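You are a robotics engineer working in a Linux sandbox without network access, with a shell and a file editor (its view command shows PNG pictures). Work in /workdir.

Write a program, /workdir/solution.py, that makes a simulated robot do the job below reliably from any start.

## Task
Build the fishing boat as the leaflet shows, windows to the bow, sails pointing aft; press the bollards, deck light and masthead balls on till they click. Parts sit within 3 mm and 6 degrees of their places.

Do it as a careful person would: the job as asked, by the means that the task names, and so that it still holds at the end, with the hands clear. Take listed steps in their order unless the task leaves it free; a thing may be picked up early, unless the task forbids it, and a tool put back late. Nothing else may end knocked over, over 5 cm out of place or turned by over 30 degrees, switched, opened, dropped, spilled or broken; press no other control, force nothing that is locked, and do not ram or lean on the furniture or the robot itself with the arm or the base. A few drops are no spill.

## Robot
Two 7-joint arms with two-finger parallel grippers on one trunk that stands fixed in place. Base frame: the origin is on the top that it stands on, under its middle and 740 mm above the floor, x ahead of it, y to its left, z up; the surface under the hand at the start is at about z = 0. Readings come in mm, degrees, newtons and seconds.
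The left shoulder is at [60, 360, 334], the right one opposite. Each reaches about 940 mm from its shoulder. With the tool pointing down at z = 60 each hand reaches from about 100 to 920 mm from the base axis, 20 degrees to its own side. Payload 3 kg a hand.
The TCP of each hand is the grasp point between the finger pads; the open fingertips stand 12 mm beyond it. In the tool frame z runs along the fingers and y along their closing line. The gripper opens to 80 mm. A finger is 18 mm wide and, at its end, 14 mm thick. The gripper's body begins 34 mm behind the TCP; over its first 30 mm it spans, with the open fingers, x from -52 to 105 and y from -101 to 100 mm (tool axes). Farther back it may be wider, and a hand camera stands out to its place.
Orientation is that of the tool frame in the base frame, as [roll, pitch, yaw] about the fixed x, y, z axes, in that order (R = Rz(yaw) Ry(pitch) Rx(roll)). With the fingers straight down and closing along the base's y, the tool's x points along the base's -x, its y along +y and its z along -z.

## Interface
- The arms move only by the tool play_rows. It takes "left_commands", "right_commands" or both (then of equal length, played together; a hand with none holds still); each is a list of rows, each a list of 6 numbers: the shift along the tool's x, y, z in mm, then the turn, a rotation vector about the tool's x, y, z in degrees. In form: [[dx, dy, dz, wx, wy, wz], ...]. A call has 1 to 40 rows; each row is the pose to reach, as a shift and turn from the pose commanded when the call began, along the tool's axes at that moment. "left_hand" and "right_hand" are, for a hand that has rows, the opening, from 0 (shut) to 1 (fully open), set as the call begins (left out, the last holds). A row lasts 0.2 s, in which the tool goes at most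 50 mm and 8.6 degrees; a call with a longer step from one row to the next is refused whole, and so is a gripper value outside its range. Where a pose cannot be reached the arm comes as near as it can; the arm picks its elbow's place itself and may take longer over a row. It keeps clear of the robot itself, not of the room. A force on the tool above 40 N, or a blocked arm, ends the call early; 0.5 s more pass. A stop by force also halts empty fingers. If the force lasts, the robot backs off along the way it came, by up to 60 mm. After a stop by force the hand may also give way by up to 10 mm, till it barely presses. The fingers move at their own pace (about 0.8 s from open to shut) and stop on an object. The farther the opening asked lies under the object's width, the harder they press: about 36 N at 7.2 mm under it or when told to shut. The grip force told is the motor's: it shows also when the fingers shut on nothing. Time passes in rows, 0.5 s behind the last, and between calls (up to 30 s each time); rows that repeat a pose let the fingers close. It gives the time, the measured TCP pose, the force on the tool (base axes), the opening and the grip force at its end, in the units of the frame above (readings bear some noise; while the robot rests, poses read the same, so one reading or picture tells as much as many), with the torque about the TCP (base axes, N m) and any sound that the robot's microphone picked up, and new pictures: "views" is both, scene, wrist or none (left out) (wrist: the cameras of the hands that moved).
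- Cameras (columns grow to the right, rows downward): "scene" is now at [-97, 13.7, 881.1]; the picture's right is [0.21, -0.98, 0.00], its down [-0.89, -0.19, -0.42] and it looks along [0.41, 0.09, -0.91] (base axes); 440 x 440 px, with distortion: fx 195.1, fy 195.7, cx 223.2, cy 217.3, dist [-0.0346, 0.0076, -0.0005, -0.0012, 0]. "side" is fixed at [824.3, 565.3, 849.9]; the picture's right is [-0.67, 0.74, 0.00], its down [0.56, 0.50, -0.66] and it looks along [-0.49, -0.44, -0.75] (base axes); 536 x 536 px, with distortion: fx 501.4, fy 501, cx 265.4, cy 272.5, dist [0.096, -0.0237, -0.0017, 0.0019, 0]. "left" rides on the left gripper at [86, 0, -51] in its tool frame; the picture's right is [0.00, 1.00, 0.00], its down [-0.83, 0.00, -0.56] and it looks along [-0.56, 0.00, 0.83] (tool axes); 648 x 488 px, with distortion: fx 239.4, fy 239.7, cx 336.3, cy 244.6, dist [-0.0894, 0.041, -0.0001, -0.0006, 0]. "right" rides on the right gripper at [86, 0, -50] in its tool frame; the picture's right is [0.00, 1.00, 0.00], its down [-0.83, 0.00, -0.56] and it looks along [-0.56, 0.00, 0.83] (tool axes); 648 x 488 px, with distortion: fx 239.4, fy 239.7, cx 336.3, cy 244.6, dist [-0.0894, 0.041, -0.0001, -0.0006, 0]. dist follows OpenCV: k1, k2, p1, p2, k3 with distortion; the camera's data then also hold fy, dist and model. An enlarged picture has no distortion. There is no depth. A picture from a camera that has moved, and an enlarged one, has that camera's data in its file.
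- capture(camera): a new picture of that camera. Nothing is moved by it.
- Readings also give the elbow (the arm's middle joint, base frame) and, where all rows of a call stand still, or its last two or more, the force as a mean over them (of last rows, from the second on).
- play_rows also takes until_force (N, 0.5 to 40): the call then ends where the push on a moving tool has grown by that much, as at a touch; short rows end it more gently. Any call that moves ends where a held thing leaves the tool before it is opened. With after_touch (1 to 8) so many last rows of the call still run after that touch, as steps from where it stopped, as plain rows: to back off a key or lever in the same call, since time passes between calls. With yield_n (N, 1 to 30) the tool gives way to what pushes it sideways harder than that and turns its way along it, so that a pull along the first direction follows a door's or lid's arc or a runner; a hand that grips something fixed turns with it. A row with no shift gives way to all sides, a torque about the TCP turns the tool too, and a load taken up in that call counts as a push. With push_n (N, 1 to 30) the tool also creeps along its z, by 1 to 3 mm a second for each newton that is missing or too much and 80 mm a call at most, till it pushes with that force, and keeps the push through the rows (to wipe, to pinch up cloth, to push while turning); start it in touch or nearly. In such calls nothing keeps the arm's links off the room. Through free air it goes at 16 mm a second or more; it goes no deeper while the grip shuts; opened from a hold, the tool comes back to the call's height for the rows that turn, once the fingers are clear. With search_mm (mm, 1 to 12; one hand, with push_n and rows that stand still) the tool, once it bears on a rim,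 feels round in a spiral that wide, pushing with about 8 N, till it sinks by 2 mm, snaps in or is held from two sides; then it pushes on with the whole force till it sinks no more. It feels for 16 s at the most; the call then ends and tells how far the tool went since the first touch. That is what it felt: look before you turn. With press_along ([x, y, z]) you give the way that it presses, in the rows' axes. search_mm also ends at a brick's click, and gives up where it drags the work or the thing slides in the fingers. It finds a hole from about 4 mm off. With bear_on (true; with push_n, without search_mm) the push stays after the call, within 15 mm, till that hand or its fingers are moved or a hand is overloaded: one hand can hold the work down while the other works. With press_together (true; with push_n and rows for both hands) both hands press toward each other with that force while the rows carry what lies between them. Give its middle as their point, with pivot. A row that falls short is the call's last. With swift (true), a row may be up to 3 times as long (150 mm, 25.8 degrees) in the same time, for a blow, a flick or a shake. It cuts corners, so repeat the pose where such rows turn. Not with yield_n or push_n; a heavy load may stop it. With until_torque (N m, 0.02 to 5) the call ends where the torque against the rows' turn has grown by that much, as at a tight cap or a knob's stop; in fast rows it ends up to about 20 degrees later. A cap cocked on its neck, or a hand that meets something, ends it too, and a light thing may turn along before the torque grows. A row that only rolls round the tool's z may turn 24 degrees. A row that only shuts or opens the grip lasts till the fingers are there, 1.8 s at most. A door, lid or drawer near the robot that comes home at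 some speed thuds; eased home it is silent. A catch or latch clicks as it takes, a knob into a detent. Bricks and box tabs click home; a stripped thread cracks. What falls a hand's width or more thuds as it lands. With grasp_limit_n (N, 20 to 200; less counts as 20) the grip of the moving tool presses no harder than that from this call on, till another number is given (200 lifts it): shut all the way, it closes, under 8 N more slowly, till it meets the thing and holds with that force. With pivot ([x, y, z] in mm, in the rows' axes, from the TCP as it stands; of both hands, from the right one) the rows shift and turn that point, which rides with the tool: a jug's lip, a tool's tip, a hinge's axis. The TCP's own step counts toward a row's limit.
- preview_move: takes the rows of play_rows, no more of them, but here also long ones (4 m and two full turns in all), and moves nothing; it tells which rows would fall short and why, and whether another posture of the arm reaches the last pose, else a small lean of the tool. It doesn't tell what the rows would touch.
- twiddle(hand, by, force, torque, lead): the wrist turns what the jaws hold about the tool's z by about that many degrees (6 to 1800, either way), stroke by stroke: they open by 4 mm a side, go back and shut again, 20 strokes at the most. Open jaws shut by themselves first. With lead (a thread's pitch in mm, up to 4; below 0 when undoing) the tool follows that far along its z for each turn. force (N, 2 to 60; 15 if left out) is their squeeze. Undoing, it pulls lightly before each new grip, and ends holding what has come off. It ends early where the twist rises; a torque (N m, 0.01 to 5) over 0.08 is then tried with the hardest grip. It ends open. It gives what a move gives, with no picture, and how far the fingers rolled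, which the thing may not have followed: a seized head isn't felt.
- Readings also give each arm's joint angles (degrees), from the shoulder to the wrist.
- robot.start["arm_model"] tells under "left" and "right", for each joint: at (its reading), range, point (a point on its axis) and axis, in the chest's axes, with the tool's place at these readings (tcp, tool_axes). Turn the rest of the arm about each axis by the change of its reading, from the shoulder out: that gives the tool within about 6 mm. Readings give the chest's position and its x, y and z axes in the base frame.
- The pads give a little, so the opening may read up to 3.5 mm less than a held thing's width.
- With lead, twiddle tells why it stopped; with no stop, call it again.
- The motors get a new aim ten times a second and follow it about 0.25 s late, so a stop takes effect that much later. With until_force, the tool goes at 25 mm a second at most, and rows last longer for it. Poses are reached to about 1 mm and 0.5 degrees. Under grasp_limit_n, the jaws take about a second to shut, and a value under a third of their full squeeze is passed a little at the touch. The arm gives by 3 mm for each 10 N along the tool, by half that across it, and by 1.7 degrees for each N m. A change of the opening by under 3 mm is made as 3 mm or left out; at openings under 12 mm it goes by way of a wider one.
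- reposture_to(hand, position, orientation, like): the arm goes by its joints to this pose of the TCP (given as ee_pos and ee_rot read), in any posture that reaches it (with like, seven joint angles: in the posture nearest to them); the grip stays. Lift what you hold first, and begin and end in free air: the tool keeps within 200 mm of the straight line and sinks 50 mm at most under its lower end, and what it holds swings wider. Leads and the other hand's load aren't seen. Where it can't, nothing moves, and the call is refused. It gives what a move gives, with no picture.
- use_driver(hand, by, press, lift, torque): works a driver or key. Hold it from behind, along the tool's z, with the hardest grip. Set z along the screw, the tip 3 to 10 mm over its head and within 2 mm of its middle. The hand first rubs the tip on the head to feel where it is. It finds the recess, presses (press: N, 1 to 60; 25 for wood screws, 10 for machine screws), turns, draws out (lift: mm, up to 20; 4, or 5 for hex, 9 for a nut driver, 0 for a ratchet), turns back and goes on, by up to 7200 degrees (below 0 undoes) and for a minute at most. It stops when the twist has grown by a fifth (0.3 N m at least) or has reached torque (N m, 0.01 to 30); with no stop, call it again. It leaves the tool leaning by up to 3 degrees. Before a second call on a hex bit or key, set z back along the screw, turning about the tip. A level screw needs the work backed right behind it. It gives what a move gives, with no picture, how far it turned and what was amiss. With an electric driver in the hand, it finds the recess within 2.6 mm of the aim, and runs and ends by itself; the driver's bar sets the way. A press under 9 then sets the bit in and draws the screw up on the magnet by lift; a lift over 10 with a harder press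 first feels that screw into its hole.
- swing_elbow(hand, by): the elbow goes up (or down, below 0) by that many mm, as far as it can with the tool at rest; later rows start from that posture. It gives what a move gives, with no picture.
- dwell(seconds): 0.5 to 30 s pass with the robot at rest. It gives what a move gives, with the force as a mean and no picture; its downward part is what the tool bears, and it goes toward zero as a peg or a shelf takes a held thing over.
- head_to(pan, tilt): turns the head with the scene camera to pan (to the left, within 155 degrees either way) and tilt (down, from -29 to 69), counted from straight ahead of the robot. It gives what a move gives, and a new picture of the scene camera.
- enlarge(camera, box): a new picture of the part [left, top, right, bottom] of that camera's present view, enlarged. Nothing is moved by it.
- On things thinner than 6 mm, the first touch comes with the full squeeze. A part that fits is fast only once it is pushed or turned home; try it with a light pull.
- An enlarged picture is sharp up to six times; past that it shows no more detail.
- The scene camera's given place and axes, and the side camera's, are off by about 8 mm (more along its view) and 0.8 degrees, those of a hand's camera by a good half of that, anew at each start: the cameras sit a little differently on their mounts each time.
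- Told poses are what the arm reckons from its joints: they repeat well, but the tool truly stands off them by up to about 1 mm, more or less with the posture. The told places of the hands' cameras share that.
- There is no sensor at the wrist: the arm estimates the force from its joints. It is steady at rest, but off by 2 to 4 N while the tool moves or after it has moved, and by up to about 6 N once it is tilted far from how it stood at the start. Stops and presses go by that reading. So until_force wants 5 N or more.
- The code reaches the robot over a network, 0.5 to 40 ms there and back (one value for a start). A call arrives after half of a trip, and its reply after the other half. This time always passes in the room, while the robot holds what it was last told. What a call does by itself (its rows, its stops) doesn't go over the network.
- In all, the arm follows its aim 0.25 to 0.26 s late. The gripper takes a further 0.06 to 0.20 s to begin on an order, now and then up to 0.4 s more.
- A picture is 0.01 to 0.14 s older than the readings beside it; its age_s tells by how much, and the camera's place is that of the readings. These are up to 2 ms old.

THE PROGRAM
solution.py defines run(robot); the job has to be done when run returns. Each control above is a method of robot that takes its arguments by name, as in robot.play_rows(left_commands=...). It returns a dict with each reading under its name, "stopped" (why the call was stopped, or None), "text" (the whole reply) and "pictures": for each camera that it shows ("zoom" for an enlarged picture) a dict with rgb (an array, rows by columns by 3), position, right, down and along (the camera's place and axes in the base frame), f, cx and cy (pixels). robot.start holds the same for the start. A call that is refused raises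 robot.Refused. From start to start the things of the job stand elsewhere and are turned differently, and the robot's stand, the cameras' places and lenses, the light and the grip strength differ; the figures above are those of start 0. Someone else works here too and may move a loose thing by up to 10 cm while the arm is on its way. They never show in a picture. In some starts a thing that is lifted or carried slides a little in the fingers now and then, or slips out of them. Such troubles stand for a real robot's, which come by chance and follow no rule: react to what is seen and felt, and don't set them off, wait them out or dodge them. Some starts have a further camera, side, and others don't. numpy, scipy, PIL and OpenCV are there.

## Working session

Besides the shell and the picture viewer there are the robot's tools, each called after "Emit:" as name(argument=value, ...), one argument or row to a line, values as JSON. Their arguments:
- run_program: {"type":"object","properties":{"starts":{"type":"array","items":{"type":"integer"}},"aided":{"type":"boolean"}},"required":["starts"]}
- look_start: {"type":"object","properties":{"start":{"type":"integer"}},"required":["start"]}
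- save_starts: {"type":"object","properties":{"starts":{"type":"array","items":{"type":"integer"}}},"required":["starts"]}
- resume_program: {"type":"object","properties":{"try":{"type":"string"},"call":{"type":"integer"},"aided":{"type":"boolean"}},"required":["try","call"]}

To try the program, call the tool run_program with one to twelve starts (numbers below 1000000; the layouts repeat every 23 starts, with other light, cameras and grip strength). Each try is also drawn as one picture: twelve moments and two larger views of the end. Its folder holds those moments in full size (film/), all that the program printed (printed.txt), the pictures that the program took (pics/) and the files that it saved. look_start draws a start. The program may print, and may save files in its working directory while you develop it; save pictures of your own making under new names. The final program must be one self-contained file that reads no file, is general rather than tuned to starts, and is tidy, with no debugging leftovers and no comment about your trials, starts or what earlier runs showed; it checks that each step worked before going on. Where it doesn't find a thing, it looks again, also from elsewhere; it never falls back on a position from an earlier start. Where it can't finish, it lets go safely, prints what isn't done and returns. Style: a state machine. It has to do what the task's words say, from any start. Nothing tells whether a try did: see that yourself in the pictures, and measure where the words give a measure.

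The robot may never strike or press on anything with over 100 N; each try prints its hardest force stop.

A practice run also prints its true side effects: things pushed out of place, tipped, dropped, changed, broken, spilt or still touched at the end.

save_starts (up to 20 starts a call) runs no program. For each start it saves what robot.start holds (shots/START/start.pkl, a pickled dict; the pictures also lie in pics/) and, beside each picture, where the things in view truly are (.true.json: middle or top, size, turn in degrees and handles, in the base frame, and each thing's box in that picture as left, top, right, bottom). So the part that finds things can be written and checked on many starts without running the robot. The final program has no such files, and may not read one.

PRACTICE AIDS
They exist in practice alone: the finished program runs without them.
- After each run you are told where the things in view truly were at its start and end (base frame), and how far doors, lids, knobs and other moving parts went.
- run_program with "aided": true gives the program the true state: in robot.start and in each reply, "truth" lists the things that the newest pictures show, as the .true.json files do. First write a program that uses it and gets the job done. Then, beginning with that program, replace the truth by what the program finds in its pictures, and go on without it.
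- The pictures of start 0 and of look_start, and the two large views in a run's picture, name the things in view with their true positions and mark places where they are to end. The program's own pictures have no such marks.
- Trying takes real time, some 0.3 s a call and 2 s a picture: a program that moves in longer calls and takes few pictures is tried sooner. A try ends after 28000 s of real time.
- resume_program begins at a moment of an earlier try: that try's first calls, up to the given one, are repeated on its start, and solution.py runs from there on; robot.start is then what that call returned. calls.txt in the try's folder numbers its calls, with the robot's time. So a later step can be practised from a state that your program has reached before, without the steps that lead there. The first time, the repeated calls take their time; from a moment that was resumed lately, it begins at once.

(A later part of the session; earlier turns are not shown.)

```bash
cd /workdir; cat src/g_plan.py
```

```text
# ---------------------------------------------------------------- choosing hand, grip and postures

APPROACH = 75.0         # a hand comes straight down on a part from this high, and goes up again
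HOVER = 25.0            # a held part waits this high over its peg
HAND_ROOM = 8.0         # what a hand likes to have round it among things
LEEWAY = 2.5            # how much of its margin it gives up where there is no other way
PICK_PLAY, RELEASE_PLAY = 12.0, 7.0     # how much wider than the part the fingers open
PAD_MIDDLE = frame([0, 0, 4])
TILTS = (0, 15, -15, 28, -28, 40, -40, 50, -50, 62, -62, 75, 90)
DETOUR = 15.0           # the cost of having to take a part a second time
HULL_SLIDE, HULL_TURN = 40.0, 20.0      # how far the hull is moved and turned where it shuts a part in
RIM_OPENING = 68.0      # the fingers' opening round the rim of its hold
# A way to take a part: the tool's pose in the base frame, in the part's axes, and there once the fingers have shut.
PICK = np.dtype([("cost", float), ("tool", float, (4, 4)), ("stance", float, (4, 4)), ("grip", float, (4, 4)),
                 ("width", float), ("opening", float), ("lean", float), ("sound", bool)])


@dataclass
class Reach:
    """A tool pose that an arm can take, with the posture from which it comes straight down to it."""

    arm: Arm
    cost: float
    index: int
    pose: np.ndarray
    posture: np.ndarray


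@dataclass
class Targets:
    """Poses in which a part may be let go, with their costs and the heights of the ways down to them."""

    poses: np.ndarray
    costs: np.ndarray
    heights: np.ndarray
    rests: np.ndarray = None    # for those on the table: the poses that the part settles into

    @property
    def aside(self):
        return self.rests is not None

    def raised(self, by):
        return Targets(raised(self.poses, by), self.costs, self.heights, self.rests)


@dataclass
class Transfer:
    """How to take a part from where it is to a target."""

    part: Thing
    targets: Targets
    cost: float
    hold: np.void           # a PICK
    pick: Reach
    place: Reach
    idle: np.ndarray        # the other arm's posture meanwhile


def likenesses(kind):
    """The turns that leave a part looking the same."""
    return np.array([frame(yaw=yaw) for yaw in np.arange(0, 360, kind.period or 15)])


def aligned(kind, pose, like):
    """The pose, turned about its own z as near to `like` as leaves the part looking the same."""
    turn = inverse(pose) @ like
    yaw = math.degrees(math.atan2(turn[1, 0] - turn[0, 1], turn[0, 0] + turn[1, 1]))
    return pose @ frame(yaw=kind.period * round(yaw / kind.period) if kind.period else yaw)


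def tippings(shape, rest):
    """Poses on an edge of its foot, from which a part falls back into that rest."""
    corners, poses = carry(rest, shape.corners), []
    for way in circle(1, 0, count=4):
        edge = (corners[corners[:, 2] < 1] @ way).max()
        lean = min(0.7 * math.degrees(math.atan2(edge, carry(rest, shape.middle)[2])), 40)
        pose = frame(edge * way, rotation=spin(lean * np.cross(UP, way))) @ frame(-edge * way) @ rest
        poses.append(shifted(pose, -carry(pose, shape.corners)[:, 2].min() * UP))
    return poses


def slant(poses):
    """How far from straight down the fingers point."""
    return np.degrees(np.arccos(np.clip(-poses[..., 2, 2], -1, 1)))


def awkwardness(arm, q):
    tight = np.maximum(25 - np.minimum(q - arm.low, arm.high - q), 0)
    return (np.sum(tight ** 2, -1) / 200 + np.maximum(60 - q[..., 3], 0) / 6
            + np.abs(q[..., 2]) / 45 + np.abs(q[..., 4]) / 70 + 3 * (np.abs(q[..., 4]) > 90))


def pad_overlaps(grips, reach, heights):
    """Along how many mm of a side's height the pads bear within `reach` of its middle; the grips are in its axes."""
    overlaps = []
    for inwards in (-3, 0, 3) if reach else (0,):
        along = np.clip(grips[:, 0, 3:] + inwards, -reach, reach)
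        points = np.stack(np.broadcast_arrays(along, 0, np.arange(*heights, 0.5)), -1) - grips[:, None, :3, 3]
        x, _, z = np.moveaxis(points @ grips[:, :3, :3], -1, 0)
        overlaps.append(0.5 * np.sum((np.abs(x) < 8) & (z > -4.5) & (z < 10.5), 1))
    return np.max(overlaps, 0)


def level_sides(part):
    """The sides across which the fingers can close level: (the part's like pose, side, the tool's yaw)."""
    found, sides = {}, part.kind.sides + part.kind.edgewise * (part.parent is None)
    for turn, side, flip in itertools.product(likenesses(part.kind), sides, (0, 180)):
        x, y, z = (part.pose @ turn @ side.axes)[:3, 1]
        yaw = math.degrees(math.atan2(-x, y)) + flip
        if abs(z) < 0.15:
            found.setdefault(round(yaw / 5) % 72, (part.pose @ turn, side, yaw))
    return list(found.values())


def picks(kind, like, side, yaw, options, rough=False):
    """The picks by one side of a part, raised where the hand would meet what the part rests on.

    options: rows of (tilt, height, offset, lean, roll, skew, shift). With a lean, the hand comes down aslant; with the
    last three, the fingers push the part into line as they shut. A rough pick may pinch a round part off its middle.
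    """
    axes, width, length, heights, swing = side.axes, side.width, side.length, side.heights, abs(side.swing)
    tilt, height, offset, lean, roll, skew, shift = options.T
    none = np.zeros(len(options))
    aims = nudges(np.c_[carry(like @ axes, np.c_[offset, none, height]), none, none, none + yaw])
    tilted = frame(rotation=FINGERS_DOWN) @ nudges(np.outer(tilt, np.eye(6)[4])) @ inverse(PAD_MIDDLE)
    askew = nudges(np.outer(skew, np.eye(6)[5])) @ nudges(np.c_[none, shift, none, roll, none, none])
    opening = width + PICK_PLAY + 2 * np.abs(shift) + np.hypot(roll, skew) * (0.15 + width / 200) + 0.6 * swing
    found = np.zeros(len(options), PICK)
    found["width"], found["opening"] = width, np.minimum(opening, 80)
    bottoms = hand_centres(aims @ askew @ tilted, found["opening"])[..., 2] - HAND["radius"] - HAND["room"]
    aims = raised(aims, np.maximum(carry(like, kind.shape.corners)[:, 2].min() + 1 - bottoms.min(1), 0))
    found["tool"] = aims @ askew @ tilted
    found["stance"] = inverse(like) @ found["tool"]
    found["grip"] = inverse(like @ frame(yaw=side.swing)) @ aims @ tilted
    higher_pad = raised(aims, (width / 2 + np.abs(shift)) * np.abs(np.radians(roll))) @ tilted
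    overlap, pinch = (pad_overlaps(inverse(like @ axes) @ higher_pad, max(length / 2 - 2, reach), heights)
                      for reach in (0, 0.15 * width * rough))
    flaw = np.maximum(side.bite - np.maximum(overlap, pinch), 0) + np.maximum(opening - 84, 0)
    found["sound"], found["lean"] = flaw == 0, lean
    unusual = 0.3 * (axes[1, 1] < 1) if length else 5 * np.sqrt(1 - axes[1, 1])
    spinning = 0 if length else np.maximum(np.abs(skew) - 15, 0)        # a round part may spin out of line instead
    found["cost"] = (np.abs(tilt) / 7 + np.abs(height - np.clip(side.holds[0], *heights)) / 7 + unusual
                     + np.abs(offset) / (3 + length / 6) + np.maximum(9 - overlap, 0) / 1.5 + 10 * flaw
                     + np.hypot(roll, skew) / 6 + np.abs(shift) / 6 + spinning / 2 + lean + swing / 4)
    return found


def crowding(room, enough=HAND_ROOM):
    """What a lack of room costs."""
    return 0.4 * (enough - room) + 4 * np.maximum(-room, 0)


class Planner:
    """Finds reaches and transfers that keep clear of the world."""

    def __init__(self, world):
        self.world = world

    def rests(self, arm):
        """Postures with the hand drawn up out of the way, the best first."""
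        q = np.array([(turn, lean, 0, 105, 0, 75 - lean, -45) for turn in (0, -40, 25, -80, 50)
                      for lean in (-45, -25, -5)], float)
        bulk = arm.bulk[arm.bulk["link"] > 1]
        return q[self.world.room(arm.centres(q, bulk), bulk) > TRAVEL_ROOM - 1]

    def idles(self, arm):
        """A few such postures for the other arm."""
        return self.rests(self.world.other(arm))[::3]

    def parking(self, arm, idle):
        """What it costs to bring the other arm into the posture `idle`."""
        return np.abs(idle - self.world.postures[self.world.other(arm)]).max() / 100

    def hand_room(self, poses, heights, openings, skip=(), enough=HAND_ROOM, lean=0.0):
        """The least room that a hand has as it comes down to each tool pose; it may end right over something."""
        heights, openings, lean = (np.broadcast_to(value, len(poses)) for value in (heights, openings, lean))
        room = np.full(len(poses), enough)
        for share in np.linspace(0, 1, 1 + math.ceil(heights.max(initial=0) / 13)) ** 1.4:
            alive = np.flatnonzero(room > -LEEWAY)
            centres = hand_centres(raised(poses[alive], share * heights[alive], lean[alive]), openings[alive])
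            found = self.world.room(centres, HAND, skip, enough)
            counts = (found < 0) | (share * heights[alive] > 10) | (heights[alive] == 0)
            room[alive] = np.where(counts, np.minimum(room[alive], found), room[alive])
        return room

    def hand_costs(self, poses, heights, openings, skip=(), enough=HAND_ROOM):
        """For each tool pose, what the hand's lack of room costs; infinite if it can't come down to it."""
        room = self.hand_room(poses, heights, openings, skip, enough)
        return np.where(room >= 0, crowding(room, enough), np.inf)

    def reach(self, arm, poses, costs, heights, skip=(), idle=None, near=None, limit=np.inf, lean=0.0):
        """The cheapest of the tool poses to which the arm can come straight down from those heights."""
        heights, lean = (np.broadcast_to(value, len(poses)) for value in (heights, lean))
        usable = np.flatnonzero(costs < limit)
        index, q = arm.postures(poses[usable])
        index = usable[index]
        near = self.world.postures[arm] if near is None else near
        cost = costs[index] + awkwardness(arm, q) + np.abs(q - near).max(1) / 120
        order = np.flatnonzero((cost < limit) & (arm.slack(q) > 5))
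        order = order[np.argsort(cost[order])]
        order = np.r_[order[:24], order[24::1 + len(order) // 600]]
        for some in np.split(order, range(24, len(order), 150)) if len(order) else ():
            at, room = q[some], self.world.arm_room(arm, q[some], arm.bulk, skip, idle)
            for share in np.linspace(0, 1, 1 + math.ceil(heights.max() / 30))[1:]:
                some, at, room = some[room > -LEEWAY], at[room > -LEEWAY], room[room > -LEEWAY]
                if len(some):
                    ahead = arm.follow(at, raised(poses, share * heights, lean)[index[some]])
                    smooth = (np.abs(ahead - at).max(1) < 16) & (arm.slack(ahead) > 4)
                    at = np.where(smooth[:, None], ahead, at)
                    room = np.minimum(room, np.where(smooth, self.world.arm_room(arm, at, arm.bulk, skip, idle), -99))
            total = np.where((room > -LEEWAY) & self.world.untried(arm, at, 20),
                             cost[some] + 0.4 * crowding(room, TRAVEL_ROOM), np.inf)
            if np.isfinite(total).any():
                best = total.argmin()
                return Reach(arm, total[best], index[some[best]], poses[index[some[best]]], at[best])
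        return None

    def viewpoint(self, arm, point, distance, slants=(10, 25, 40), skip=(), side=None, idle=None):
        """A reach from which the hand's camera has the point in free view; `side` is the way to look from."""
        sight = CAMERA_MOUNT[:3, 3] + distance * CAMERA_MOUNT[:3, :3] @ unit([0, -0.1, 1])
        options = grid(np.array(slants, float), np.arange(0.0, 360, 20))
        poses = np.array([tool_pose(point, yaw, 28 - aslant) @ frame(-sight) for aslant, yaw in options])
        eyes = (poses @ CAMERA_MOUNT)[:, :3, 3]
        costs = np.abs(options[:, 0] - slants[0]) / 15 + 2.5 * self.hand_costs(poses, 0, 80, enough=TRAVEL_ROOM)
        if side is not None:
            costs += 4 * (1 - unit((eyes - point)[:, :2]) @ unit(side))
        screens = self.world.screens(skip)
        costs += [10 * screened(eye, np.array([point], float), screens, 6)[0] for eye in eyes]
        return self.reach(arm, poses, costs, 0, idle=idle)

    def prod(self, arm, part, idle):
        """A reach that puts the shut fingertips on top of a part."""
        top = carry(part.pose, part.shape.high * UP) + 3 * UP
        options = grid([0.0, 10.0, -10.0], np.arange(0.0, 360, 15))
        poses = np.array([tool_pose(top, yaw, tilt) @ frame([0, 0, -FINGERTIP]) for tilt, yaw in options])
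        costs = np.abs(options[:, 0]) / 4 + self.hand_costs(poses, APPROACH, 0, [part])
        return self.reach(arm, poses, costs, APPROACH, [part], idle)

    def rim_grip(self, arm, idle):
        """A reach that puts the fingers round the rim of the hull's hold."""
        options = grid(span(24, 8), [0.0, 180.0])
        poses = self.world.hull.pose @ [tool_pose([HOLD + x, 0, DECK + FINGERTIP + 2], yaw) for x, yaw in options]
        costs = np.abs(options[:, 0] + 16) / 16 + self.hand_costs(poses, APPROACH, RIM_OPENING)
        return self.reach(arm, poses, costs, APPROACH, idle=idle)

    def seats(self, step):
        """The targets on the boat for a step. A sail may first go on its mast turned, to be taken anew from there."""
        turns = likenesses(step.kind)
        detours = np.zeros(len(turns))
        if step.kind.swivels and self.world.parts[step].parent is not self.world.hull:
            turns, detours = [frame(yaw=yaw) for yaw in (0, 50, -50, 100, -100, 150, -150)], [0, *[DETOUR] * 6]
        early = np.repeat(np.array(step.early, float), len(turns))
        poses = np.tile(self.world.hull.pose @ frame(step.seat) @ turns, (len(step.early), 1, 1))
        return Targets(raised(poses, early), early / 12 + np.tile(detours, len(step.early)),
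                       np.maximum(step.slide + HOVER - early, 50))

    def free_spots(self, part, bare):
        """The targets on the table, out of the bare points, that leave the most room to take the part again."""
        world = self.world
        bare = bare[world.on_table(bare, 90) & (bare[:, 0] > 120)]
        away = np.linalg.norm(bare[:, :2] - part.pose[:2, 3], axis=1)
        low = world.clearance(bare + 10 * UP, part.shape.radius + 50, [part]) - part.shape.radius
        worth = low + 0.5 * world.clearance(bare + 100 * UP, 150, [part]) - away / 30
        for arm in world.arms:
            worth -= np.maximum(np.abs(np.linalg.norm((bare - arm.shoulder)[:, :2], axis=1) - 500) - 200, 0) / 8
        worth[(low < 12) | (away < 30)] = -np.inf
        rests = part.kind.rests if lean_of(part.pose) > 60 else part.kind.usual_rests
        rests = [rest @ turn for rest, _ in rests if lean_of(rest) < 112
                 for turn in (np.eye(4), frame(yaw=180))[:1 + (lean_of(rest) > 45 and part.kind.period < 360)]]
        ways = [(rest, rest, lean_of(rest) / 8) for rest in rests]
        ways += [(pose, rest, lean_of(rest) / 8 + 3) for rest in rests if lean_of(rest) < lean_of(part.pose) - 45
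                 for pose in tippings(part.shape, rest)]
        found, most = [], worth.max(initial=-np.inf)
        while np.isfinite(worth).any() and len(found) < 5 * 12 * len(ways):
            spot = bare[worth.argmax()]
            found += [(frame(spot, yaw) @ pose, frame(spot, yaw) @ rest, cost + (most - worth.max()) / 5)
                      for pose, rest, cost in ways for yaw in range(0, 360, 30)]
            worth[np.linalg.norm(bare - spot, axis=1) < 110] = -np.inf
        poses, rests = (np.reshape([way[k] for way in found], (-1, 4, 4)) for k in (0, 1))
        return Targets(poses, np.array([way[2] for way in found]), np.full(len(found), APPROACH), rests)

    def placing(self, arm, part, hold, targets, idle=None, near=None, limit=np.inf):
        """The best reach that puts the held part on one of the targets."""
        poses = targets.poses @ hold["grip"]
        costs = np.where((slant(poses) > 95) | (np.abs(poses[:, 2, 1]) > 0.3), np.inf, targets.costs)
        some = costs < limit
        costs[some] += self.hand_costs(poses[some], targets.heights[some], hold["width"] + RELEASE_PLAY, [part])
        some = costs < limit
        costs[some] += np.where(self.hand_room(poses[some], 0, hold["width"], [part]) < -0.5, np.inf, 0)
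        return self.reach(arm, poses, costs, targets.heights, [part], idle, near, limit)

    def lift(self, part):
        """How far a part has to be lifted to come free."""
        fitted = [step for step, own in self.world.parts.items() if own is part and part.parent is self.world.hull]
        return max([APPROACH, *(step.slide + HOVER for step in fitted)])

    def square_picks(self, part):
        """The picks that hold a part squarely, in groups of one grip."""
        found = np.concatenate([
            picks(part.kind, like, side, yaw, grid(TILTS, side.holds, span(0.3 * side.length - 4, 8), *[[0]] * 4))
            for like, side, yaw in level_sides(part)] or [np.zeros(0, PICK)])
        found = found[found["sound"]]
        found["cost"] += self.hand_costs(found["tool"], self.lift(part), found["opening"])
        found = found[np.isfinite(found["cost"])]
        grips = np.unique(found["grip"].round(1) + 0.0, axis=0, return_inverse=True)[1].ravel()
        return [found[grips == k] for k in np.unique(grips)]

    def rough_picks(self, part):
        """Picks that are good enough to set a part aside, in groups; they are bred from random ones."""
        random, found = np.random.default_rng(0), [np.zeros(0, PICK)]
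        sides = level_sides(part)
        for like, side, yaw in sides:
            length, (low, high) = side.length, side.heights
            bounds = np.array([(-36, low - 5, -length / 2 - 9, 0, -16, -42, -28),
                               (66, high + 8, length / 2 + 9, 1.4, 16, 42, 28)])
            parents = max(12, 200 // len(sides))
            options = random.uniform(*bounds, (30 * parents, 7))
            options[:, 3] *= random.random(len(options))
            options[:, 4:] *= random.random((len(options), 3)) < 0.5
            for scatter in 0.08 * 0.85 ** np.arange(12):
                tried = picks(part.kind, like, side, yaw, options, rough=True)
                room = self.hand_room(tried["tool"], APPROACH, tried["opening"], lean=tried["lean"])
                tried["cost"] += crowding(room)
                found.append(tried[tried["sound"] & (room > -LEEWAY)])
                options = np.repeat(options[np.argsort(tried["cost"])[:parents]], 10, 0)
                change = random.normal(0, scatter, options.shape) * (random.random(options.shape) < 0.5)
                options = np.clip(options + change * np.ptp(bounds, axis=0), *bounds)
        found = np.concatenate(found)
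        found = found[np.argsort(found["cost"])]
        found = found[np.sort(np.unique(np.round(7 * found["tool"][:, :3, :3]) + 0.0, axis=0, return_index=True)[1])]
        return [found[k:k + 30] for k in range(0, len(found), 30)]

    def transfer(self, part, targets, groups=None):
        """The cheapest way to bring the part to one of the targets, or None."""
        best = None
        groups = sorted(self.square_picks(part) if groups is None else groups, key=lambda group: group["cost"].min())
        rests = {arm: self.idles(arm) for arm in self.world.arms}
        for choice, group, arm in itertools.product(range(4), groups, self.world.arms):
            if choice >= len(rests[arm]) or (choice and best and best.cost < 16):
                continue
            idle = rests[arm][choice]
            base = 2 * choice + self.parking(arm, idle)
            spare = (best.cost if best else np.inf) - base
            if spare < group["cost"].min() + 2:
                continue
            pick = self.reach(arm, group["tool"], group["cost"], self.lift(part), [part], idle, limit=spare - 1,
                              lean=group["lean"])
            if pick:
                hold = group[pick.index].copy()
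                place = self.placing(arm, part, hold, targets, idle, pick.posture, spare - pick.cost)
                if place and pick.cost + place.cost < spare:
                    best = Transfer(part, targets, base + pick.cost + place.cost, hold, pick, place, idle)
        return best

    def fitting(self, step):
        """The cheapest transfer that puts a step's part on the boat, in its place or fit to be set straight."""
        part, targets, hull = self.world.parts[step], self.seats(step), self.world.hull
        while True:
            transfer = self.transfer(part, targets)
            if transfer is None or targets.costs[transfer.place.index] < DETOUR:
                return transfer
            turned = targets.poses[transfer.place.index]
            with self.world.supposing({part: (turned, hull)}):
                if self.fitting(step):
                    return transfer
            targets.costs[targets.poses[:, :3, 0] @ turned[:3, 0] > 0.99] = np.inf

    def ahead(self, todo, step):
        """The world as it will be when that step's turn has come."""
        hull = self.world.hull
        return self.world.supposing({self.world.parts[earlier]: (hull.pose @ frame(earlier.seat), hull)
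                                     for earlier in todo[:todo.index(step)]})

    def staging(self, todo, step, bare, twice=True):
        """A transfer that sets a step's part down where it can be taken to its seat, or else be set down once more."""
        part, stopovers = self.world.parts[step], []
        groups, targets = self.rough_picks(part), self.free_spots(part, bare)
        for _ in range(8):
            transfer = self.transfer(part, targets, groups)
            if transfer is None:
                break
            rest = targets.rests[transfer.place.index]
            with self.ahead(todo, step), self.world.supposing({part: (rest, None)}):
                if self.fitting(step):
                    return transfer
            stopovers.append((transfer, rest))
            near = np.linalg.norm(targets.rests[:, :3, 3] - rest[:3, 3], axis=1) < 60
            alike = np.abs(targets.rests[:, :3, :3] - rest[:3, :3])[..., 2 * (not part.kind.period)].max(1) < 0.7
            targets.costs[near] += np.where(alike[near], np.inf, 2)
        for transfer, rest in stopovers[:3 * twice]:
            with self.world.supposing({part: (rest, None)}):
                if self.staging(todo, step, bare, twice=False):
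                    return transfer
        return None

    def cost_aside(self, part, bare):
        transfer = self.transfer(part, self.free_spots(part, bare), self.rough_picks(part))
        return transfer.cost if transfer else np.inf

    def boxed_in(self, todo, step, bare):
        """Whether a step's part will be out of the hands' reach, or much harder to take, when its turn comes."""
        part = self.world.parts[step]
        with self.ahead(todo, step):
            if self.fitting(step):
                return False
            later = self.cost_aside(part, bare)
        return later == np.inf or self.cost_aside(part, bare) < later - 3

    def alone(self, part):
        """The world without the other parts."""
        return self.world.supposing({other: (frame(-1000 * UP), None)
                                     for other in self.world.parts.values() if other is not part})

    def stuck(self, todo, step, bare):
        """Whether a step can't be done even by setting its part aside while no other part is in the way."""
        with self.ahead(todo, step):
            if self.fitting(step):
                return False
        with self.alone(self.world.parts[step]):
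            return not self.staging(todo, step, bare)

    def better_berth(self, todo, part, bare):
        """A pose near by for the hull in which it leaves most room round a part, and no step is stuck; or None."""
        world, hull, skin = self.world, self.world.hull, HULL.shape.surface(8)
        found = []
        for shift, turn in itertools.product(circle(HULL_SLIDE, 0, count=12), (0, HULL_TURN, -HULL_TURN)):
            way = [shifted(hull.pose, share * shift) @ frame(yaw=share * turn) for share in (0.5, 1)]
            if all(world.clearance(carry(pose, skin), 10, world.riders(hull)).min() > 8 for pose in way):
                with self.alone(part), world.supposing({hull: (way[-1], None)}):
                    found.append((self.cost_aside(part, bare) + abs(turn) / 20, way[-1]))
        for cost, pose in sorted(found, key=lambda option: option[0])[:6]:
            with world.supposing({hull: (pose, None)}):
                if cost < np.inf and not any(self.stuck(todo, step, bare) for step in todo):
                    return pose
        return None
```

```bash
cd /workdir; cat src/a_geometry.py | sed -n 1,99p | grep -E "^def |\"\"\"" | cut -c1-130; grep -n "examine" dev/tail.py; cat dev/n12.py; cat dev/p4.py
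```

```text
def frame(xyz=(0, 0, 0), yaw=0.0, rotation=None):
    """A 4x4 pose from a position and a yaw in degrees, or a rotation matrix."""
def spin(degrees):
    """The rotation matrix of a rotation vector."""
def spin_of(rotation):
    """The rotation vector of a rotation matrix or pose."""
def nudge(six):
    """The pose made of a shift and a rotation vector."""
def nudges(sixes):
    """The poses made of rows of a shift and a rotation vector."""
def six_of(pose):
    """A pose as a shift and a rotation vector."""
def shifted(pose, by):
    """The pose moved along the base axes."""
def raised(poses, heights, lean=0.0):
    """The poses moved up; with a lean, they also draw back against the way that their z points."""
def inverse(pose):
def carry(pose, points):
    """Points taken from a pose's own axes into its parent's."""
def unit(vectors):
def wrap(degrees, period=360.0):
def yaw_of(pose):
def lean_of(pose):
    """The angle between a pose's z axis and the vertical."""
def gap(a, b):
    """The distance between the origins of two poses."""
def angle(a, b):
    """The turn between two poses."""
def grid(*axes):
def span(reach, step):
    """Values from -reach to reach that include zero."""
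54:spy(G,'examine',lambda r,*a,**k:sg(r) if r.cover>0 else None)
# identify regression: all close looks at small round parts, scores of every kind and rest (all tumbled)
exec(open('/workdir/dev/ev.py').read())
import re
small=[WINCH,BOLLARD,DECK_LIGHT,STEPS[10].kind,STEPS[11].kind,COLLAR,BALL]
R_=collections.defaultdict(list)
for run in runs(*A):
    d=json.loads(open(rundir(run)+'/snaps.jsonl').readline())
    for l in open(rundir(run)+'/log.txt'):
        m=re.match(r'\[(\d+)\]\s+identify: \[(.*?)\] r(\d+) (STRANGER)?',l)
        if not m or int(m[1])>d['call']: continue
        point=np.array(m[2].split(),float); radius=float(m[3]); b,h,v=stage(at(run,int(m[1])))
        near=min(STEPS,key=lambda s:np.linalg.norm(np.array(d['things'][s.name][0])[:2,3]-point[:2]) if not s.racked else 1e9)
        true=None if m[4] or np.linalg.norm(np.array(d['things'][near.name][0])[:2,3]-point[:2])>30 else near.kind
        v.screens=b.world.screens([*b.scout.loose(h),*b.world.clutter])
        around = point + grid(span(radius + 2, 1), span(radius + 2, 1), [0.0]); around = around[v.shows(around, b.world.screens(b.world.clutter))]
        res=[]
        for kind in dict.fromkeys(small+[true]*(true is not None)):
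            if v.sample(v.mask(kind.colours[0]),around).sum()>25:
                for k,rest in enumerate(kind.rests if kind in small else kind.rests[:1]):
                    s=examine(v,kind,point,6 + max(0.4 * kind.shape.radius, radius - 0.7 * kind.shape.radius),[rest])
                    res.append((kind is true and k==0,s.score,kname(kind)[:8]+str(k),s))
        right=max((r[1] for r in res if r[0]),default=0); wrong=max((r for r in res if not r[0]),default=(0,0,'',None),key=lambda r:r[1])
        if true: R_[kname(true)].append((right,right-wrong[1]))
        if (true and right-wrong[1]<.15) or (not true and wrong[3] and wrong[3].credible): _print(run,m[1],true and kname(true),'%.2f'%right,wrong[2],'%.2f'%wrong[1],'ring %.2f'%ringed(v,wrong[3]) if wrong[3] else '',flush=True)
    builder.cache_clear(); calls_of.cache_clear(); looks.cache_clear()
for k,x in R_.items(): _print(k,len(x),np.min(x,0).round(2).tolist(),np.median(x,0).round(2).tolist())
exec(open('/workdir/dev/p3.py').read().split('for _ in range(4)')[0])
_T=Planner.transfer
def TT(s,part,targets,groups=None):
    t0=time.time(); T=_T(s,part,targets,groups); _print('  T',groups and len(groups),tr(T).split(' q ')[0][:110],T and pp(T.targets.poses[T.place.index]),'%.1fs'%(time.time()-t0),flush=True); return T
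Planner.transfer=TT
t0=time.time(); T=b.next_transfer(); _print(time.time()-t0)
```

```bash
cd /workdir; python3 - <<'E'
import sys; sys.path.insert(0,'dev'); from ed import *
sub('i_scout.py','''def examine(view, kind, point, reach, rests, floor=0.0):
    """The best Sighting of a part that lies on that floor in one of the rests, its middle seen about at the point."""
    best, pixel = None, view.project(point)
''','''def propped(view, sighting, floor):
    """Fits a part that may lean on something, given a Sighting of it as if it lay flat on the floor."""
    kind, shape = sighting.kind, sighting.kind.shape
    pixel, poses, found = view.project(carry(sighting.pose, shape.middle)), [], []
    for turn in grid(span(36, 12), span(36, 12), span(24, 12)):
        turned = frame(rotation=spin(turn) @ sighting.pose[:3, :3]) @ frame(-shape.middle)
        poses.append(shifted(turned, view.ground(pixel, floor - carry(turned, shape.corners)[:, 2].min())))
    for cover, pose in sweep(view, shape, kind.colours, poses, 8)[:10]:
        pose, share = refine([view], shape, pose, (4, 4, 3, 8, 8, 8), (16, 11, 8, 5, 3, 2, 2), shape.middle)
        if carry(pose, shape.corners)[:, 2].min() > floor - 5:
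            found.append(Sighting(kind, pose, cover, share))
    return max(found, key=lambda way: way.score, default=sighting)


def examine(view, kind, point, reach, rests, floor=0.0, tumbled=False):
    """The best Sighting of a part that lies on that floor in one of the rests, its middle seen about at the point."""
    best, pixel, sightings = None, view.project(point), []
''')
sub('i_scout.py','''        if best is None or sighting.score > best.score + 0.12:
            best = sighting
        if best.score > 1.7:
            break
    return best
''','''        sightings.append(sighting)
        if best is None or sighting.score > best.score + 0.12:
            best = sighting
        if best.score > 1.7:
            break
    for sighting in sorted(sightings, key=lambda flat: -flat.cover) if tumbled else ():
        if best.share < 0.6 and sighting.cover > max(0.55, best.cover - 0.2):
            sighting = propped(view, sighting, floor)
            best = sighting if sighting.share > max(0.55, best.share + 0.15) else best
    return best
''')
sub('i_scout.py','''                             self.rests(kind), floor)
''','''                             self.rests(kind), floor, kind in self.tumbled)
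''')
sub('i_scout.py','''            sighting = examine(view, part.kind, carry(part.pose, part.shape.middle), 12, rests, floor)
''','''            sighting = examine(view, part.kind, carry(part.pose, part.shape.middle), 12, rests, floor,
                               part.kind in self.tumbled)
''')
E
python3 build.py dev/tail.py dev/opt.py; cat > dev/n21.py <<'E'
# n21.py RUN:call:part ... : examine with the propped fit, drawn
exec(open('/workdir/dev/ev.py').read())
import time
ims=[]
for a in A:
    run,c,name=a.split(':'); b,h,v=stage(at(run,int(c))); step=next(s for s in STEPS if name in s.name); kind=step.kind
    t=[t for t in truth_at(run,int(c)) if t['name']==step.name][0]
    point=v.ground(v.project(np.array(t['centre'],float)),12.0)
    v.screens=b.world.screens([*b.scout.loose(h),*b.world.clutter])
    t0=time.time(); s0=examine(v,kind,point,14,kind.rests); t1=time.time(); s=examine(v,kind,point,14,kind.rests,0.0,True)
    _print(a,'flat %.2f %.2f'%(s0.cover,s0.share),'-> %.2f %.2f'%(s.cover,s.share),np.round(carry(s.pose,kind.shape.middle)),'yaw %.0f lean %.0f low %.1f'%(yaw_of(s.pose),lean_of(s.pose),carry(s.pose,kind.shape.corners)[:,2].min()),'ring %.2f'%ringed(v,s),'| true',np.round(t['centre']),t['yaw'],t.get('tilt'),'%.1f %.1fs'%(t1-t0,time.time()-t1))
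    ims.append(crop(v,kind.shape,[s.pose],300,a))
sheet(ims,4)
E
python3 dev/n21.py "37_145:162:orange fish" 37_158:279:wheel 37_158:285:wheel "37_154:573:orange sail" "37_154:581:orange sail" "37_154:586:orange sail" "37_154:599:orange sail" "37_149:489:orange sail"
```

```text
37_145:162:orange fish flat 0.74 0.32 -> 0.73 0.95 [ 491. -178.   19.] yaw 9 lean 146 low -0.0 ring 0.71 | true [ 492. -179.   19.] -171.0 145 0.6 2.3s
37_158:279:wheel flat 0.84 0.26 -> 0.85 0.64 [ 465. -267.   28.] yaw 35 lean 31 low 0.5 ring 0.83 | true [ 467. -270.   21.] -145.0 15 1.2 2.5s
37_158:285:wheel flat 0.82 0.24 -> 0.92 0.73 [ 466. -270.   21.] yaw -145 lean 16 low 0.4 ring 0.76 | true [ 467. -270.   21.] -145.0 15 1.3 2.0s
37_154:573:orange sail flat 0.95 0.52 -> 0.92 0.96 [237. 253.  14.] yaw -92 lean 86 low 1.4 ring 0.98 | true [238. 252.  15.] -93.0 83 0.6 1.2s
37_154:581:orange sail flat 0.67 0.42 -> 0.80 0.93 [237. 253.  15.] yaw -92 lean 84 low -0.1 ring 0.86 | true [238. 252.  15.] -93.0 83 0.5 1.6s
37_154:586:orange sail flat 0.95 0.57 -> 0.89 0.92 [238. 253.  15.] yaw -92 lean 85 low 0.5 ring 0.86 | true [238. 252.  15.] -93.0 83 0.6 1.3s
37_154:599:orange sail flat 0.82 0.30 -> 0.80 0.64 [238. 252.  14.] yaw -92 lean 84 low 0.0 ring 0.93 | true [238. 252.  15.] -93.0 83 0.7 1.6s
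37_149:489:orange sail flat 0.92 0.70 -> 0.92 0.70 [354. -27.   5.] yaw 24 lean 90 low -0.0 ring 0.98 | true [354. -27.   5.] 24.0 90 0.7 0.7s
```

View /workdir/v/a.png

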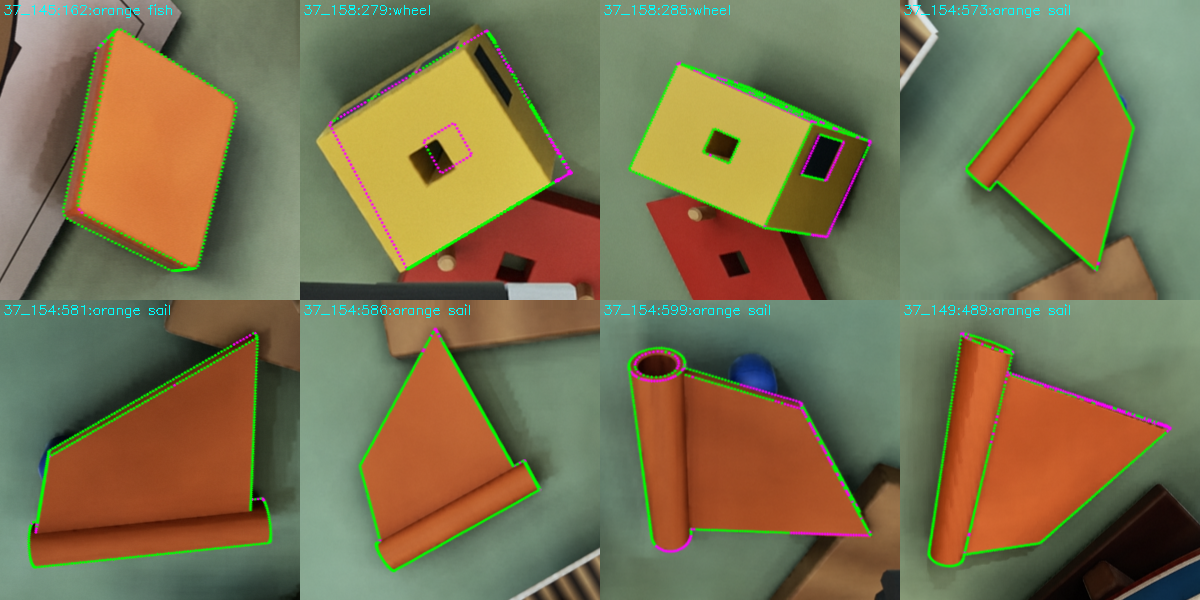

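```bash
cd /workdir; python3 - <<'E'
import sys; sys.path.insert(0,'dev'); from ed import *
sub('i_scout.py','''    for cover, pose in sweep(view, shape, kind.colours, poses, 8)[:10]:
        pose, share = refine([view], shape, pose, (4, 4, 3, 8, 8, 8), (16, 11, 8, 5, 3, 2, 2), shape.middle)
''','''    matches = sweep(view, shape, kind.colours, poses, 8)[:20]
    for cover, pose in matches + [(cover, kind.flipped(pose)) for cover, pose in matches if kind.tokens]:
        pose, share = refine([view], shape, pose, (4, 4, 3, 8, 8, 8), (16, 11, 8, 5, 3, 2, 2), shape.middle)
''')
sub('g_plan.py','''    """The sides across which the fingers can close level: (the part's like pose, side, the tool's yaw)."""
    found, sides = {}, part.kind.sides + part.kind.edgewise * (part.parent is None)
    for turn, side, flip in itertools.product(likenesses(part.kind), sides, (0, 180)):
        x, y, z = (part.pose @ turn @ side.axes)[:3, 1]
        yaw = math.degrees(math.atan2(-x, y)) + flip
        if abs(z) < 0.15:
''','''    """The sides across which the fingers can close about level: (the part's like pose, side, the tool's yaw)."""
    found, sides = {}, part.kind.sides + part.kind.edgewise * (part.parent is None)
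    for steepest, turn, side, flip in itertools.product((0.15, 0.35), likenesses(part.kind), sides, (0, 180)):
        x, y, z = (part.pose @ turn @ side.axes)[:3, 1]
        yaw = math.degrees(math.atan2(-x, y)) + flip
        if abs(z) < steepest:
''')
sub('g_plan.py','''    aims = nudges(np.c_[carry(like @ axes, np.c_[offset, none, height]), none, none, none + yaw])
''','''    _, across, rise = (frame(yaw=-yaw) @ like @ axes)[:3, 1]
    slope = math.degrees(math.atan(rise / across)) * (abs(rise) > 0.06)
    aims = nudges(np.c_[carry(like @ axes, np.c_[offset, none, height]), none, none, none + yaw])
    aims = aims @ frame(rotation=spin([slope, 0, 0]))
''')
sub('g_plan.py','''    opening = width + PICK_PLAY + 2 * np.abs(shift) + np.hypot(roll, skew) * (0.15 + width / 200) + 0.6 * swing
''','''    opening = (width + PICK_PLAY + 2 * np.abs(shift) + np.hypot(roll, skew) * (0.15 + width / 200) + 0.6 * swing
               + 0.5 * abs(slope))
''')
sub('g_plan.py','''                      for reach in (0, 0.15 * width * rough))''','''                      for reach in (0, 0.15 * width * (rough and not length)))''')
sub('d_kit.py','''8 - x, 0, (z - 5, z + 5), (z,), bite=10)''','''8 - x, 3, (z - 5, z + 5), (z,), bite=10)''')
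E
python3 build.py dev/tail.py dev/opt.py; python3 dev/n21.py "37_145:162:orange fish" 37_158:279:wheel 37_158:285:wheel "37_154:599:orange sail"; cat dev/p3.py; grep -A4 "^def span" src/a_geometry.py
```

```text
37_145:162:orange fish flat 0.74 0.32 -> 0.74 0.95 [ 491. -178.   19.] yaw 9 lean 146 low -0.0 ring 0.71 | true [ 492. -179.   19.] -171.0 145 0.7 4.3s
37_158:279:wheel flat 0.84 0.26 -> 0.87 0.82 [ 468. -270.   20.] yaw 35 lean 15 low -1.2 ring 0.85 | true [ 467. -270.   21.] -145.0 15 1.3 7.9s
37_158:285:wheel flat 0.82 0.24 -> 0.92 0.73 [ 466. -270.   21.] yaw -145 lean 16 low 0.4 ring 0.76 | true [ 467. -270.   21.] -145.0 15 1.3 3.8s
37_154:599:orange sail flat 0.82 0.30 -> 0.80 0.64 [238. 252.  14.] yaw -92 lean 84 low 0.0 ring 0.93 | true [238. 252.  15.] -93.0 83 0.9 2.5s
# p3.py RUN call : plan from the world as at a look, following stagings
exec(open('/workdir/dev/ev.py').read())
run,c=A[0],int(A[1]); b=Builder(Fake(run)); W=b.world
d=[d for d in map(json.loads,open(rundir(run)+'/snaps.jsonl')) if d['call']>=c][0]; restore(W,d)
for h in b.hands.values(): W.postures[h.arm]=np.array(d['hands'][h.name]['q']); W.openings[h.arm]=80
b.todo=[s for s in STEPS if s.name not in d['done']]; b.scout.bare[:]=True; b.cramped={}
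for _ in range(4):
    t0=time.time(); T=b.next_transfer(); _print(b.step.name,tr(T).split(' q ')[0],T and pp(T.targets.poses[T.place.index]),'%.0fs'%(time.time()-t0))
    if not T or not T.targets.aside: break
    T.part.put(T.targets.poses[T.place.index])
def span(reach, step):
    """Values from -reach to reach that include zero."""
    count = int(math.ceil(reach / step - 1e-9))
    return np.arange(-count, count + 1) * float(step)
```

```bash
cd /workdir; python3 - <<'E'
import sys; sys.path.insert(0,'dev'); from ed import *
sub('d_kit.py','''        sides = [*(Side(''','''        thickness, reach = (self.grippable[1], width / 2) if length else (height, 2.5)
        sides = [*(Side(''')
sub('d_kit.py','''Side(frame(height / 2 * UP, rotation=spin(ON_STARBOARD)), height, 0, (-2.5, 2.5), (2.5,))]''',
'''Side(frame(thickness / 2 * UP, rotation=spin(ON_STARBOARD)), thickness, length, (-reach, reach), (2.5,))]''')
sub('d_kit.py','''(9,), (0, 8), ways=(STANDS, UPENDED),
            flip''','''(9,), (0, 8),
            ways=(STANDS, UPENDED, LIES, ON_PORT), flip''')
sub('g_plan.py','''+ spinning / 2 + lean + swing / 4)''','''+ spinning / 2 + lean + (swing + abs(slope)) / 4)''')
E
python3 build.py dev/tail.py dev/opt.py; cat dev/p5.py; (timeout 560 python3 dev/p5.py 37_146 "cabin roof" > /tmp/a.txt 2>&1 & timeout 560 python3 dev/p5.py 37_146 "deckhouse" > /tmp/b.txt 2>&1; wait); cut -c1-250 /tmp/a.txt /tmp/b.txt
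```

```text
# p5.py RUN names : every tumbled rest of a part at a free spot: can it be brought to its seat?
import sys; B=sys.argv[1:]; exec(open('/workdir/dev/p2.py').read().split("VERB=0")[0])
for name in B[1:]:
    s=next(s for s in STEPS if s.name==name)
    for way,(rest,_) in zip(s.kind.ways,s.kind.rests):
        if way==STANDS: continue
        b=load(B[0]); W=b.world; b.cramped={}
        for e in STEPS[:STEPS.index(s)]: W.parts[e].put(W.hull.pose@frame(e.seat),W.hull); b.todo.remove(e)
        p=W.parts[s]; spot=b.planner.free_spots(p,b.scout.cells).rests[0][:3,3]*[1,1,0]
        p.put(frame(spot,37)@rest); out=[]; t0=time.time()
        for _ in range(4):
            T=b.planner.fitting(s) or b.planner.staging(b.todo,s,b.scout.cells)
            out.append('NONE' if not T else '%.0f'%T.cost+(' ->lean %.0f/%.0f'%(lean_of(T.targets.poses[T.place.index]),lean_of(T.targets.rests[T.place.index])) if T.targets.aside else ' fit'))
            if not T or not T.targets.aside: break
            p.put(T.targets.rests[T.place.index])
        _print(name,way,out,'%.0fs'%(time.time()-t0),flush=True)
cabin roof (180, 0, 0) ['24 ->lean 110/110', '17 fit'] 83s
cabin roof (0, 90, 0) ['17 fit'] 17s
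cabin roof (-90, 0, 0) ['22 fit'] 20s
deckhouse (0, 90, 0) ['17 fit'] 27s
deckhouse (180, 0, 0) ['24 ->lean 101/90', '23 fit'] 167s
```

```bash
cd /workdir; python3 - <<'E'
import sys; sys.path.insert(0,'dev'); from ed import *
sub('d_kit.py','''            rests.append((min(poses, key=lambda pose: carry(pose, self.shape.middle)[2]),
                          self.period if way in (STANDS, UPENDED) else 360))
''','''            heights = np.array([carry(pose, self.shape.middle)[2] for pose in poses])
            stable = 1 + np.flatnonzero(heights[1:-1] <= np.minimum(heights[:-2], heights[2:]))
            rests.append((poses[min(stable, key=heights.item, default=heights.argmin())],
                          self.period if way in (STANDS, UPENDED) else 360))
''')
sub('g_plan.py','''            targets.costs[near] += np.where(alike[near], np.inf, 2)
''','''            targets.costs[near] += np.where(alike[near], np.inf, 2)
            targets.costs[np.abs(targets.rests[:, 2, :3] @ rest[2, :3]) > 0.9] += 3 * (lean_of(rest) > 45)
''')
E
python3 build.py dev/tail.py dev/opt.py; python3 - <<'E'
import sys; sys.argv=['x']
exec(open('/workdir/dev/ev.py').read())
for k in dict.fromkeys(s.kind for s in STEPS): _print(kname(k),[round(lean_of(r),1) for r,_ in k.rests], end='; ')
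E
sed -i 's/        if way==STANDS: continue/        if way==STANDS or (os.environ.get("WAY") and str(way)!=os.environ["WAY"]): continue/; s/^import sys; B/import sys,os; B/' dev/p5.py; (timeout 560 python3 dev/p5.py 37_146 "cabin roof" > /tmp/a.txt 2>&1 & WAY="(-90, 0, 0)" timeout 560 python3 dev/p5.py 37_146 "deckhouse" > /tmp/b.txt 2>&1; wait); echo; cut -c1-250 /tmp/a.txt /tmp/b.txt
```

```text
winch drum [0.0, 90.0]; port bollard [0.0, 85.5, 180.0, 157.0]; orange fish load [0.0, 90.0, 180.0, 90.0]; teal fish load [0.0, 90.0, 180.0, 90.0]; deckhouse [0.0, 90.0, 180.0, 90.0]; smokestack [0.0, 90.0, 180.0]; wheelhouse [0.0, 90.0, 180.0, 90.0, 90.0, 90.0]; cabin roof [0.0, 180.0, 90.0, 90.0]; deck light [90.0, 0.0, 180.0, 157.0]; red side lamp [0.0, 90.0, 180.0]; green side lamp [0.0, 90.0, 180.0]; fore mast [90.0, 0.0]; mast collar [0.0, 90.0]; orange sail [90.0, 90.0, 119.0]; white sail [90.0, 90.0, 115.5]; fore masthead ball [0.0, 90.0, 180.0, 157.0]; 
cabin roof (180, 0, 0) ['27 ->lean 90/90', '15 fit'] 60s
cabin roof (0, 90, 0) ['10 fit'] 5s
cabin roof (-90, 0, 0) ['22 fit'] 21s
deckhouse (-90, 0, 0) ['30 ->lean 90/90', '23 fit'] 241s
```

```bash
cd /workdir; python3 - <<'E'
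import sys; sys.argv=['x']
exec(open('/workdir/dev/ev.py').read())
for k in dict.fromkeys(s.kind for s in STEPS):
  for way,(r,_) in zip(k.ways,k.rests):
    poses=[frame(rotation=spin([0,s,0])@spin(way))@frame(-k.shape.middle) for s in span(20*(way not in (STANDS,ON_DOME)),.5)]
    h=np.array([-carry(p,k.shape.corners)[:,2].min() for p in poses])
    if abs(lean_of(poses[h.argmin()])-lean_of(r))>.1 or (k is ROOF and way==UPENDED): _print(kname(k),way,lean_of(poses[h.argmin()]),lean_of(r),h[::4].round(2),h[-5:].round(3))
E
```

```text
cabin roof (180, 0, 0) 180.0 180.0 [8.1 7.7 7.7 7.7 7.7 7.7 7.7 7.6 7.6 7.5 7.5 7.5 7.6 7.6 7.7 7.7 7.7 7.7 7.7 7.7 8.1] [7.7 7.7 7.7 7.9 8. ]
cabin roof (0, 90, 0) 109.99999999999999 89.99999999999999 [23.9 23.9 23.9 23.8 23.8 23.7 23.5 23.4 23.2 22.9 22.7 22.7 22.7 22.6 22.5 22.4 22.3 22.1 21.9 21.7 21.4] [21.7 21.6 21.6 21.5 21.4]
fore masthead ball (180, 0, 0) 160.0 180.0 [8.1 8.2 8.2 8.3 8.3 8.3 8.4 8.4 8.3 8.3 8.3 8.3 8.3 8.4 8.4 8.3 8.3 8.3 8.2 8.2 8.1] [8.2 8.2 8.2 8.2 8.1]
```

```bash
cd /workdir; python3 - <<'E'
import sys; sys.path.insert(0,'dev'); from ed import *
sub('d_kit.py','''            nearest = np.where(heights == ndimage.minimum_filter1d(heights, 3), np.abs(slopes), np.inf).argmin()
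            rests.append((raised(poses, heights)[nearest], self.period if way in (STANDS, UPENDED) else 360))
''','''            k = np.where(heights == ndimage.minimum_filter1d(heights, 3), np.abs(slopes), np.inf).argmin()
            rests.append((raised(poses[k], heights[k]), self.period if way in (STANDS, UPENDED) else 360))
''')
sub('d_kit.py','thickness, reach = (self.grippable[1]','depth, reach = (self.grippable[1]')
sub('d_kit.py','Side(frame(thickness / 2 * UP, rotation=spin(ON_STARBOARD)), thickness, length','Side(frame(depth / 2 * UP, rotation=spin(ON_STARBOARD)), depth, length')
sub('i_scout.py','''        shifts = grid(span(reach, 2), span(reach, 2), [0.0])
        pose = search(view, shape, [thing.pose @ frame(yaw=yaw) for yaw in yaws], shifts, nearness(shifts, 0.14 / reach))
''','''        shifts, turned = grid(span(reach, 2), span(reach, 2), [0.0]), [thing.pose @ frame(yaw=yaw) for yaw in yaws]
        pose = search(view, shape, turned, shifts, nearness(shifts, 0.14 / reach))
''')
E
python3 build.py dev/tail.py dev/opt.py; python3 dev/lint.py; cat > dev/n22.py <<'E'
exec(open('/workdir/dev/ev.py').read())
for k in dict.fromkeys(s.kind for s in STEPS): _print(kname(k),[(round(lean_of(r),1)) for r,_ in k.rests], end='; ')
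_print()
for run in runs(*A):
    R_=collections.defaultdict(list)
    for e in [e for e in looks(run) if 'wide' in e['caller'] and 30<e['call']<130][:6]:
        b,h,v=stage(e); W=b.world
        for n,t in (('rack',W.rack),('fish',W.parts[STEPS[3]]),('sail',W.parts[STEPS[15]])):
            if t.pose is None: continue
            p=carry(t.pose,t.shape.surface(4)); p=p[v.shows(p,W.screens([t]),2)]
            x=v.sample(v._hsv,p); x=x[(x[:,0]>8)&(x[:,0]<35)&(x[:,1]>.4)]; R_[n]+=list(x)
    _print(run,' | '.join(f"{n} h{np.percentile(np.array(x)[:,0],[15,50,85]).round().astype(int)} s{(100*np.percentile(np.array(x)[:,1],[15,50,85])).round().astype(int)}" for n,x in R_.items() if len(x)))
    builder.cache_clear(); calls_of.cache_clear(); looks.cache_clear()
E
timeout 500 python3 dev/n22.py 36 37
```

```text
unused top []
winch drum [0.0, 90.0]; port bollard [0.0, 85.5, 180.0, 157.0]; orange fish load [0.0, 90.0, 180.0, 90.0]; teal fish load [0.0, 90.0, 180.0, 90.0]; deckhouse [0.0, 90.0, 180.0, 90.0]; smokestack [0.0, 90.0, 180.0]; wheelhouse [0.0, 90.0, 180.0, 90.0, 90.0, 90.0]; cabin roof [0.0, 161.5, 90.0, 90.0]; deck light [90.0, 0.0, 180.0, 157.0]; red side lamp [0.0, 90.0, 180.0]; green side lamp [0.0, 90.0, 180.0]; fore mast [90.0, 0.0]; mast collar [0.0, 90.0]; orange sail [90.0, 90.0, 119.0]; white sail [90.0, 90.0, 115.5]; fore masthead ball [0.0, 90.0, 180.0, 157.0]; 
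36_115 rack h[23 25 27] s[59 64 73] | fish h[19 20 23] s[57 78 89] | sail h[16 21 27] s[64 72 90]
36_116 rack h[24 26 28] s[58 64 71] | fish h[18 20 25] s[57 76 89] | sail h[18 19 23] s[67 79 86]
36_117 rack h[25 26 28] s[56 63 68] | fish h[19 20 24] s[54 75 90] | sail h[18 19 21] s[69 77 81]
36_120 rack h[25 26 28] s[56 63 68] | fish h[20 21 23] s[62 85 91] | sail h[18 19 22] s[68 76 82]
36_125 rack h[24 26 28] s[53 57 62] | fish h[17 20 25] s[60 76 91] | sail h[17 18 19] s[69 87 93]
36_128 rack h[24 26 28] s[56 62 67] | fish h[18 21 23] s[55 78 88] | sail h[18 19 22] s[68 76 80]
36_129 rack h[25 26 28] s[56 61 67] | fish h[18 20 27] s[47 60 87] | sail h[18 19 22] s[65 74 79]
36_133 rack h[25 26 28] s[57 62 67] | sail h[17 18 23] s[61 69 81]
36_21 rack h[25 26 28] s[55 63 68] | sail h[18 19 21] s[66 73 81]
36_3 rack h[24 25 27] s[55 60 63] | fish h[17 19 22] s[57 77 91] | sail h[17 19 20] s[70 77 81]
36_73 rack h[24 26 28] s[57 62 67] | fish h[20 21 23] s[58 81 87] | sail h[18 19 21] s[70 74 79]
36_96 rack h[24 26 28] s[55 61 66] | fish h[19 20 26] s[54 77 87] | sail h[18 19 21] s[70 75 87]
37_144 rack h[25 26 28] s[58 62 67] | fish h[19 20 26] s[51 80 88] | sail h[18 19 21] s[70 77 81]
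37_145 rack h[24 26 29] s[54 59 65] | sail h[17 18 21] s[68 80 87]
37_146 rack h[23 25 26] s[56 59 66] | sail h[16 17 19] s[69 79 92] | fish h[15 19 22] s[48 75 91]
37_147 rack h[24 25 27] s[60 65 70] | sail h[17 19 21] s[74 81 87]
37_149 rack h[24 25 27] s[53 57 63] | fish h[19 21 26] s[52 66 84] | sail h[19 20 24] s[58 70 76]
37_150 rack h[24 26 27] s[57 64 69] | sail h[17 19 25] s[65 77 85]
37_153 rack h[24 26 27] s[59 63 69] | fish h[18 20 23] s[53 75 83] | sail h[16 19 20] s[74 80 91]
37_154 rack h[25 26 28] s[53 58 63] | sail h[18 19 21] s[66 76 87]
37_155 rack h[24 26 28] s[58 63 68] | sail h[22 24 26] s[57 62 70]
37_157 rack h[24 26 28] s[55 60 65] | fish h[19 20 24] s[54 73 89] | sail h[17 19 22] s[67 74 87]
37_158 rack h[24 26 28] s[52 56 64] | fish h[18 20 26] s[55 75 88] | sail h[17 18 20] s[64 71 79]
37_160 rack h[24 26 28] s[55 60 65] | sail h[18 19 21] s[72 81 86] | fish h[17 20 26] s[54 67 82]
```

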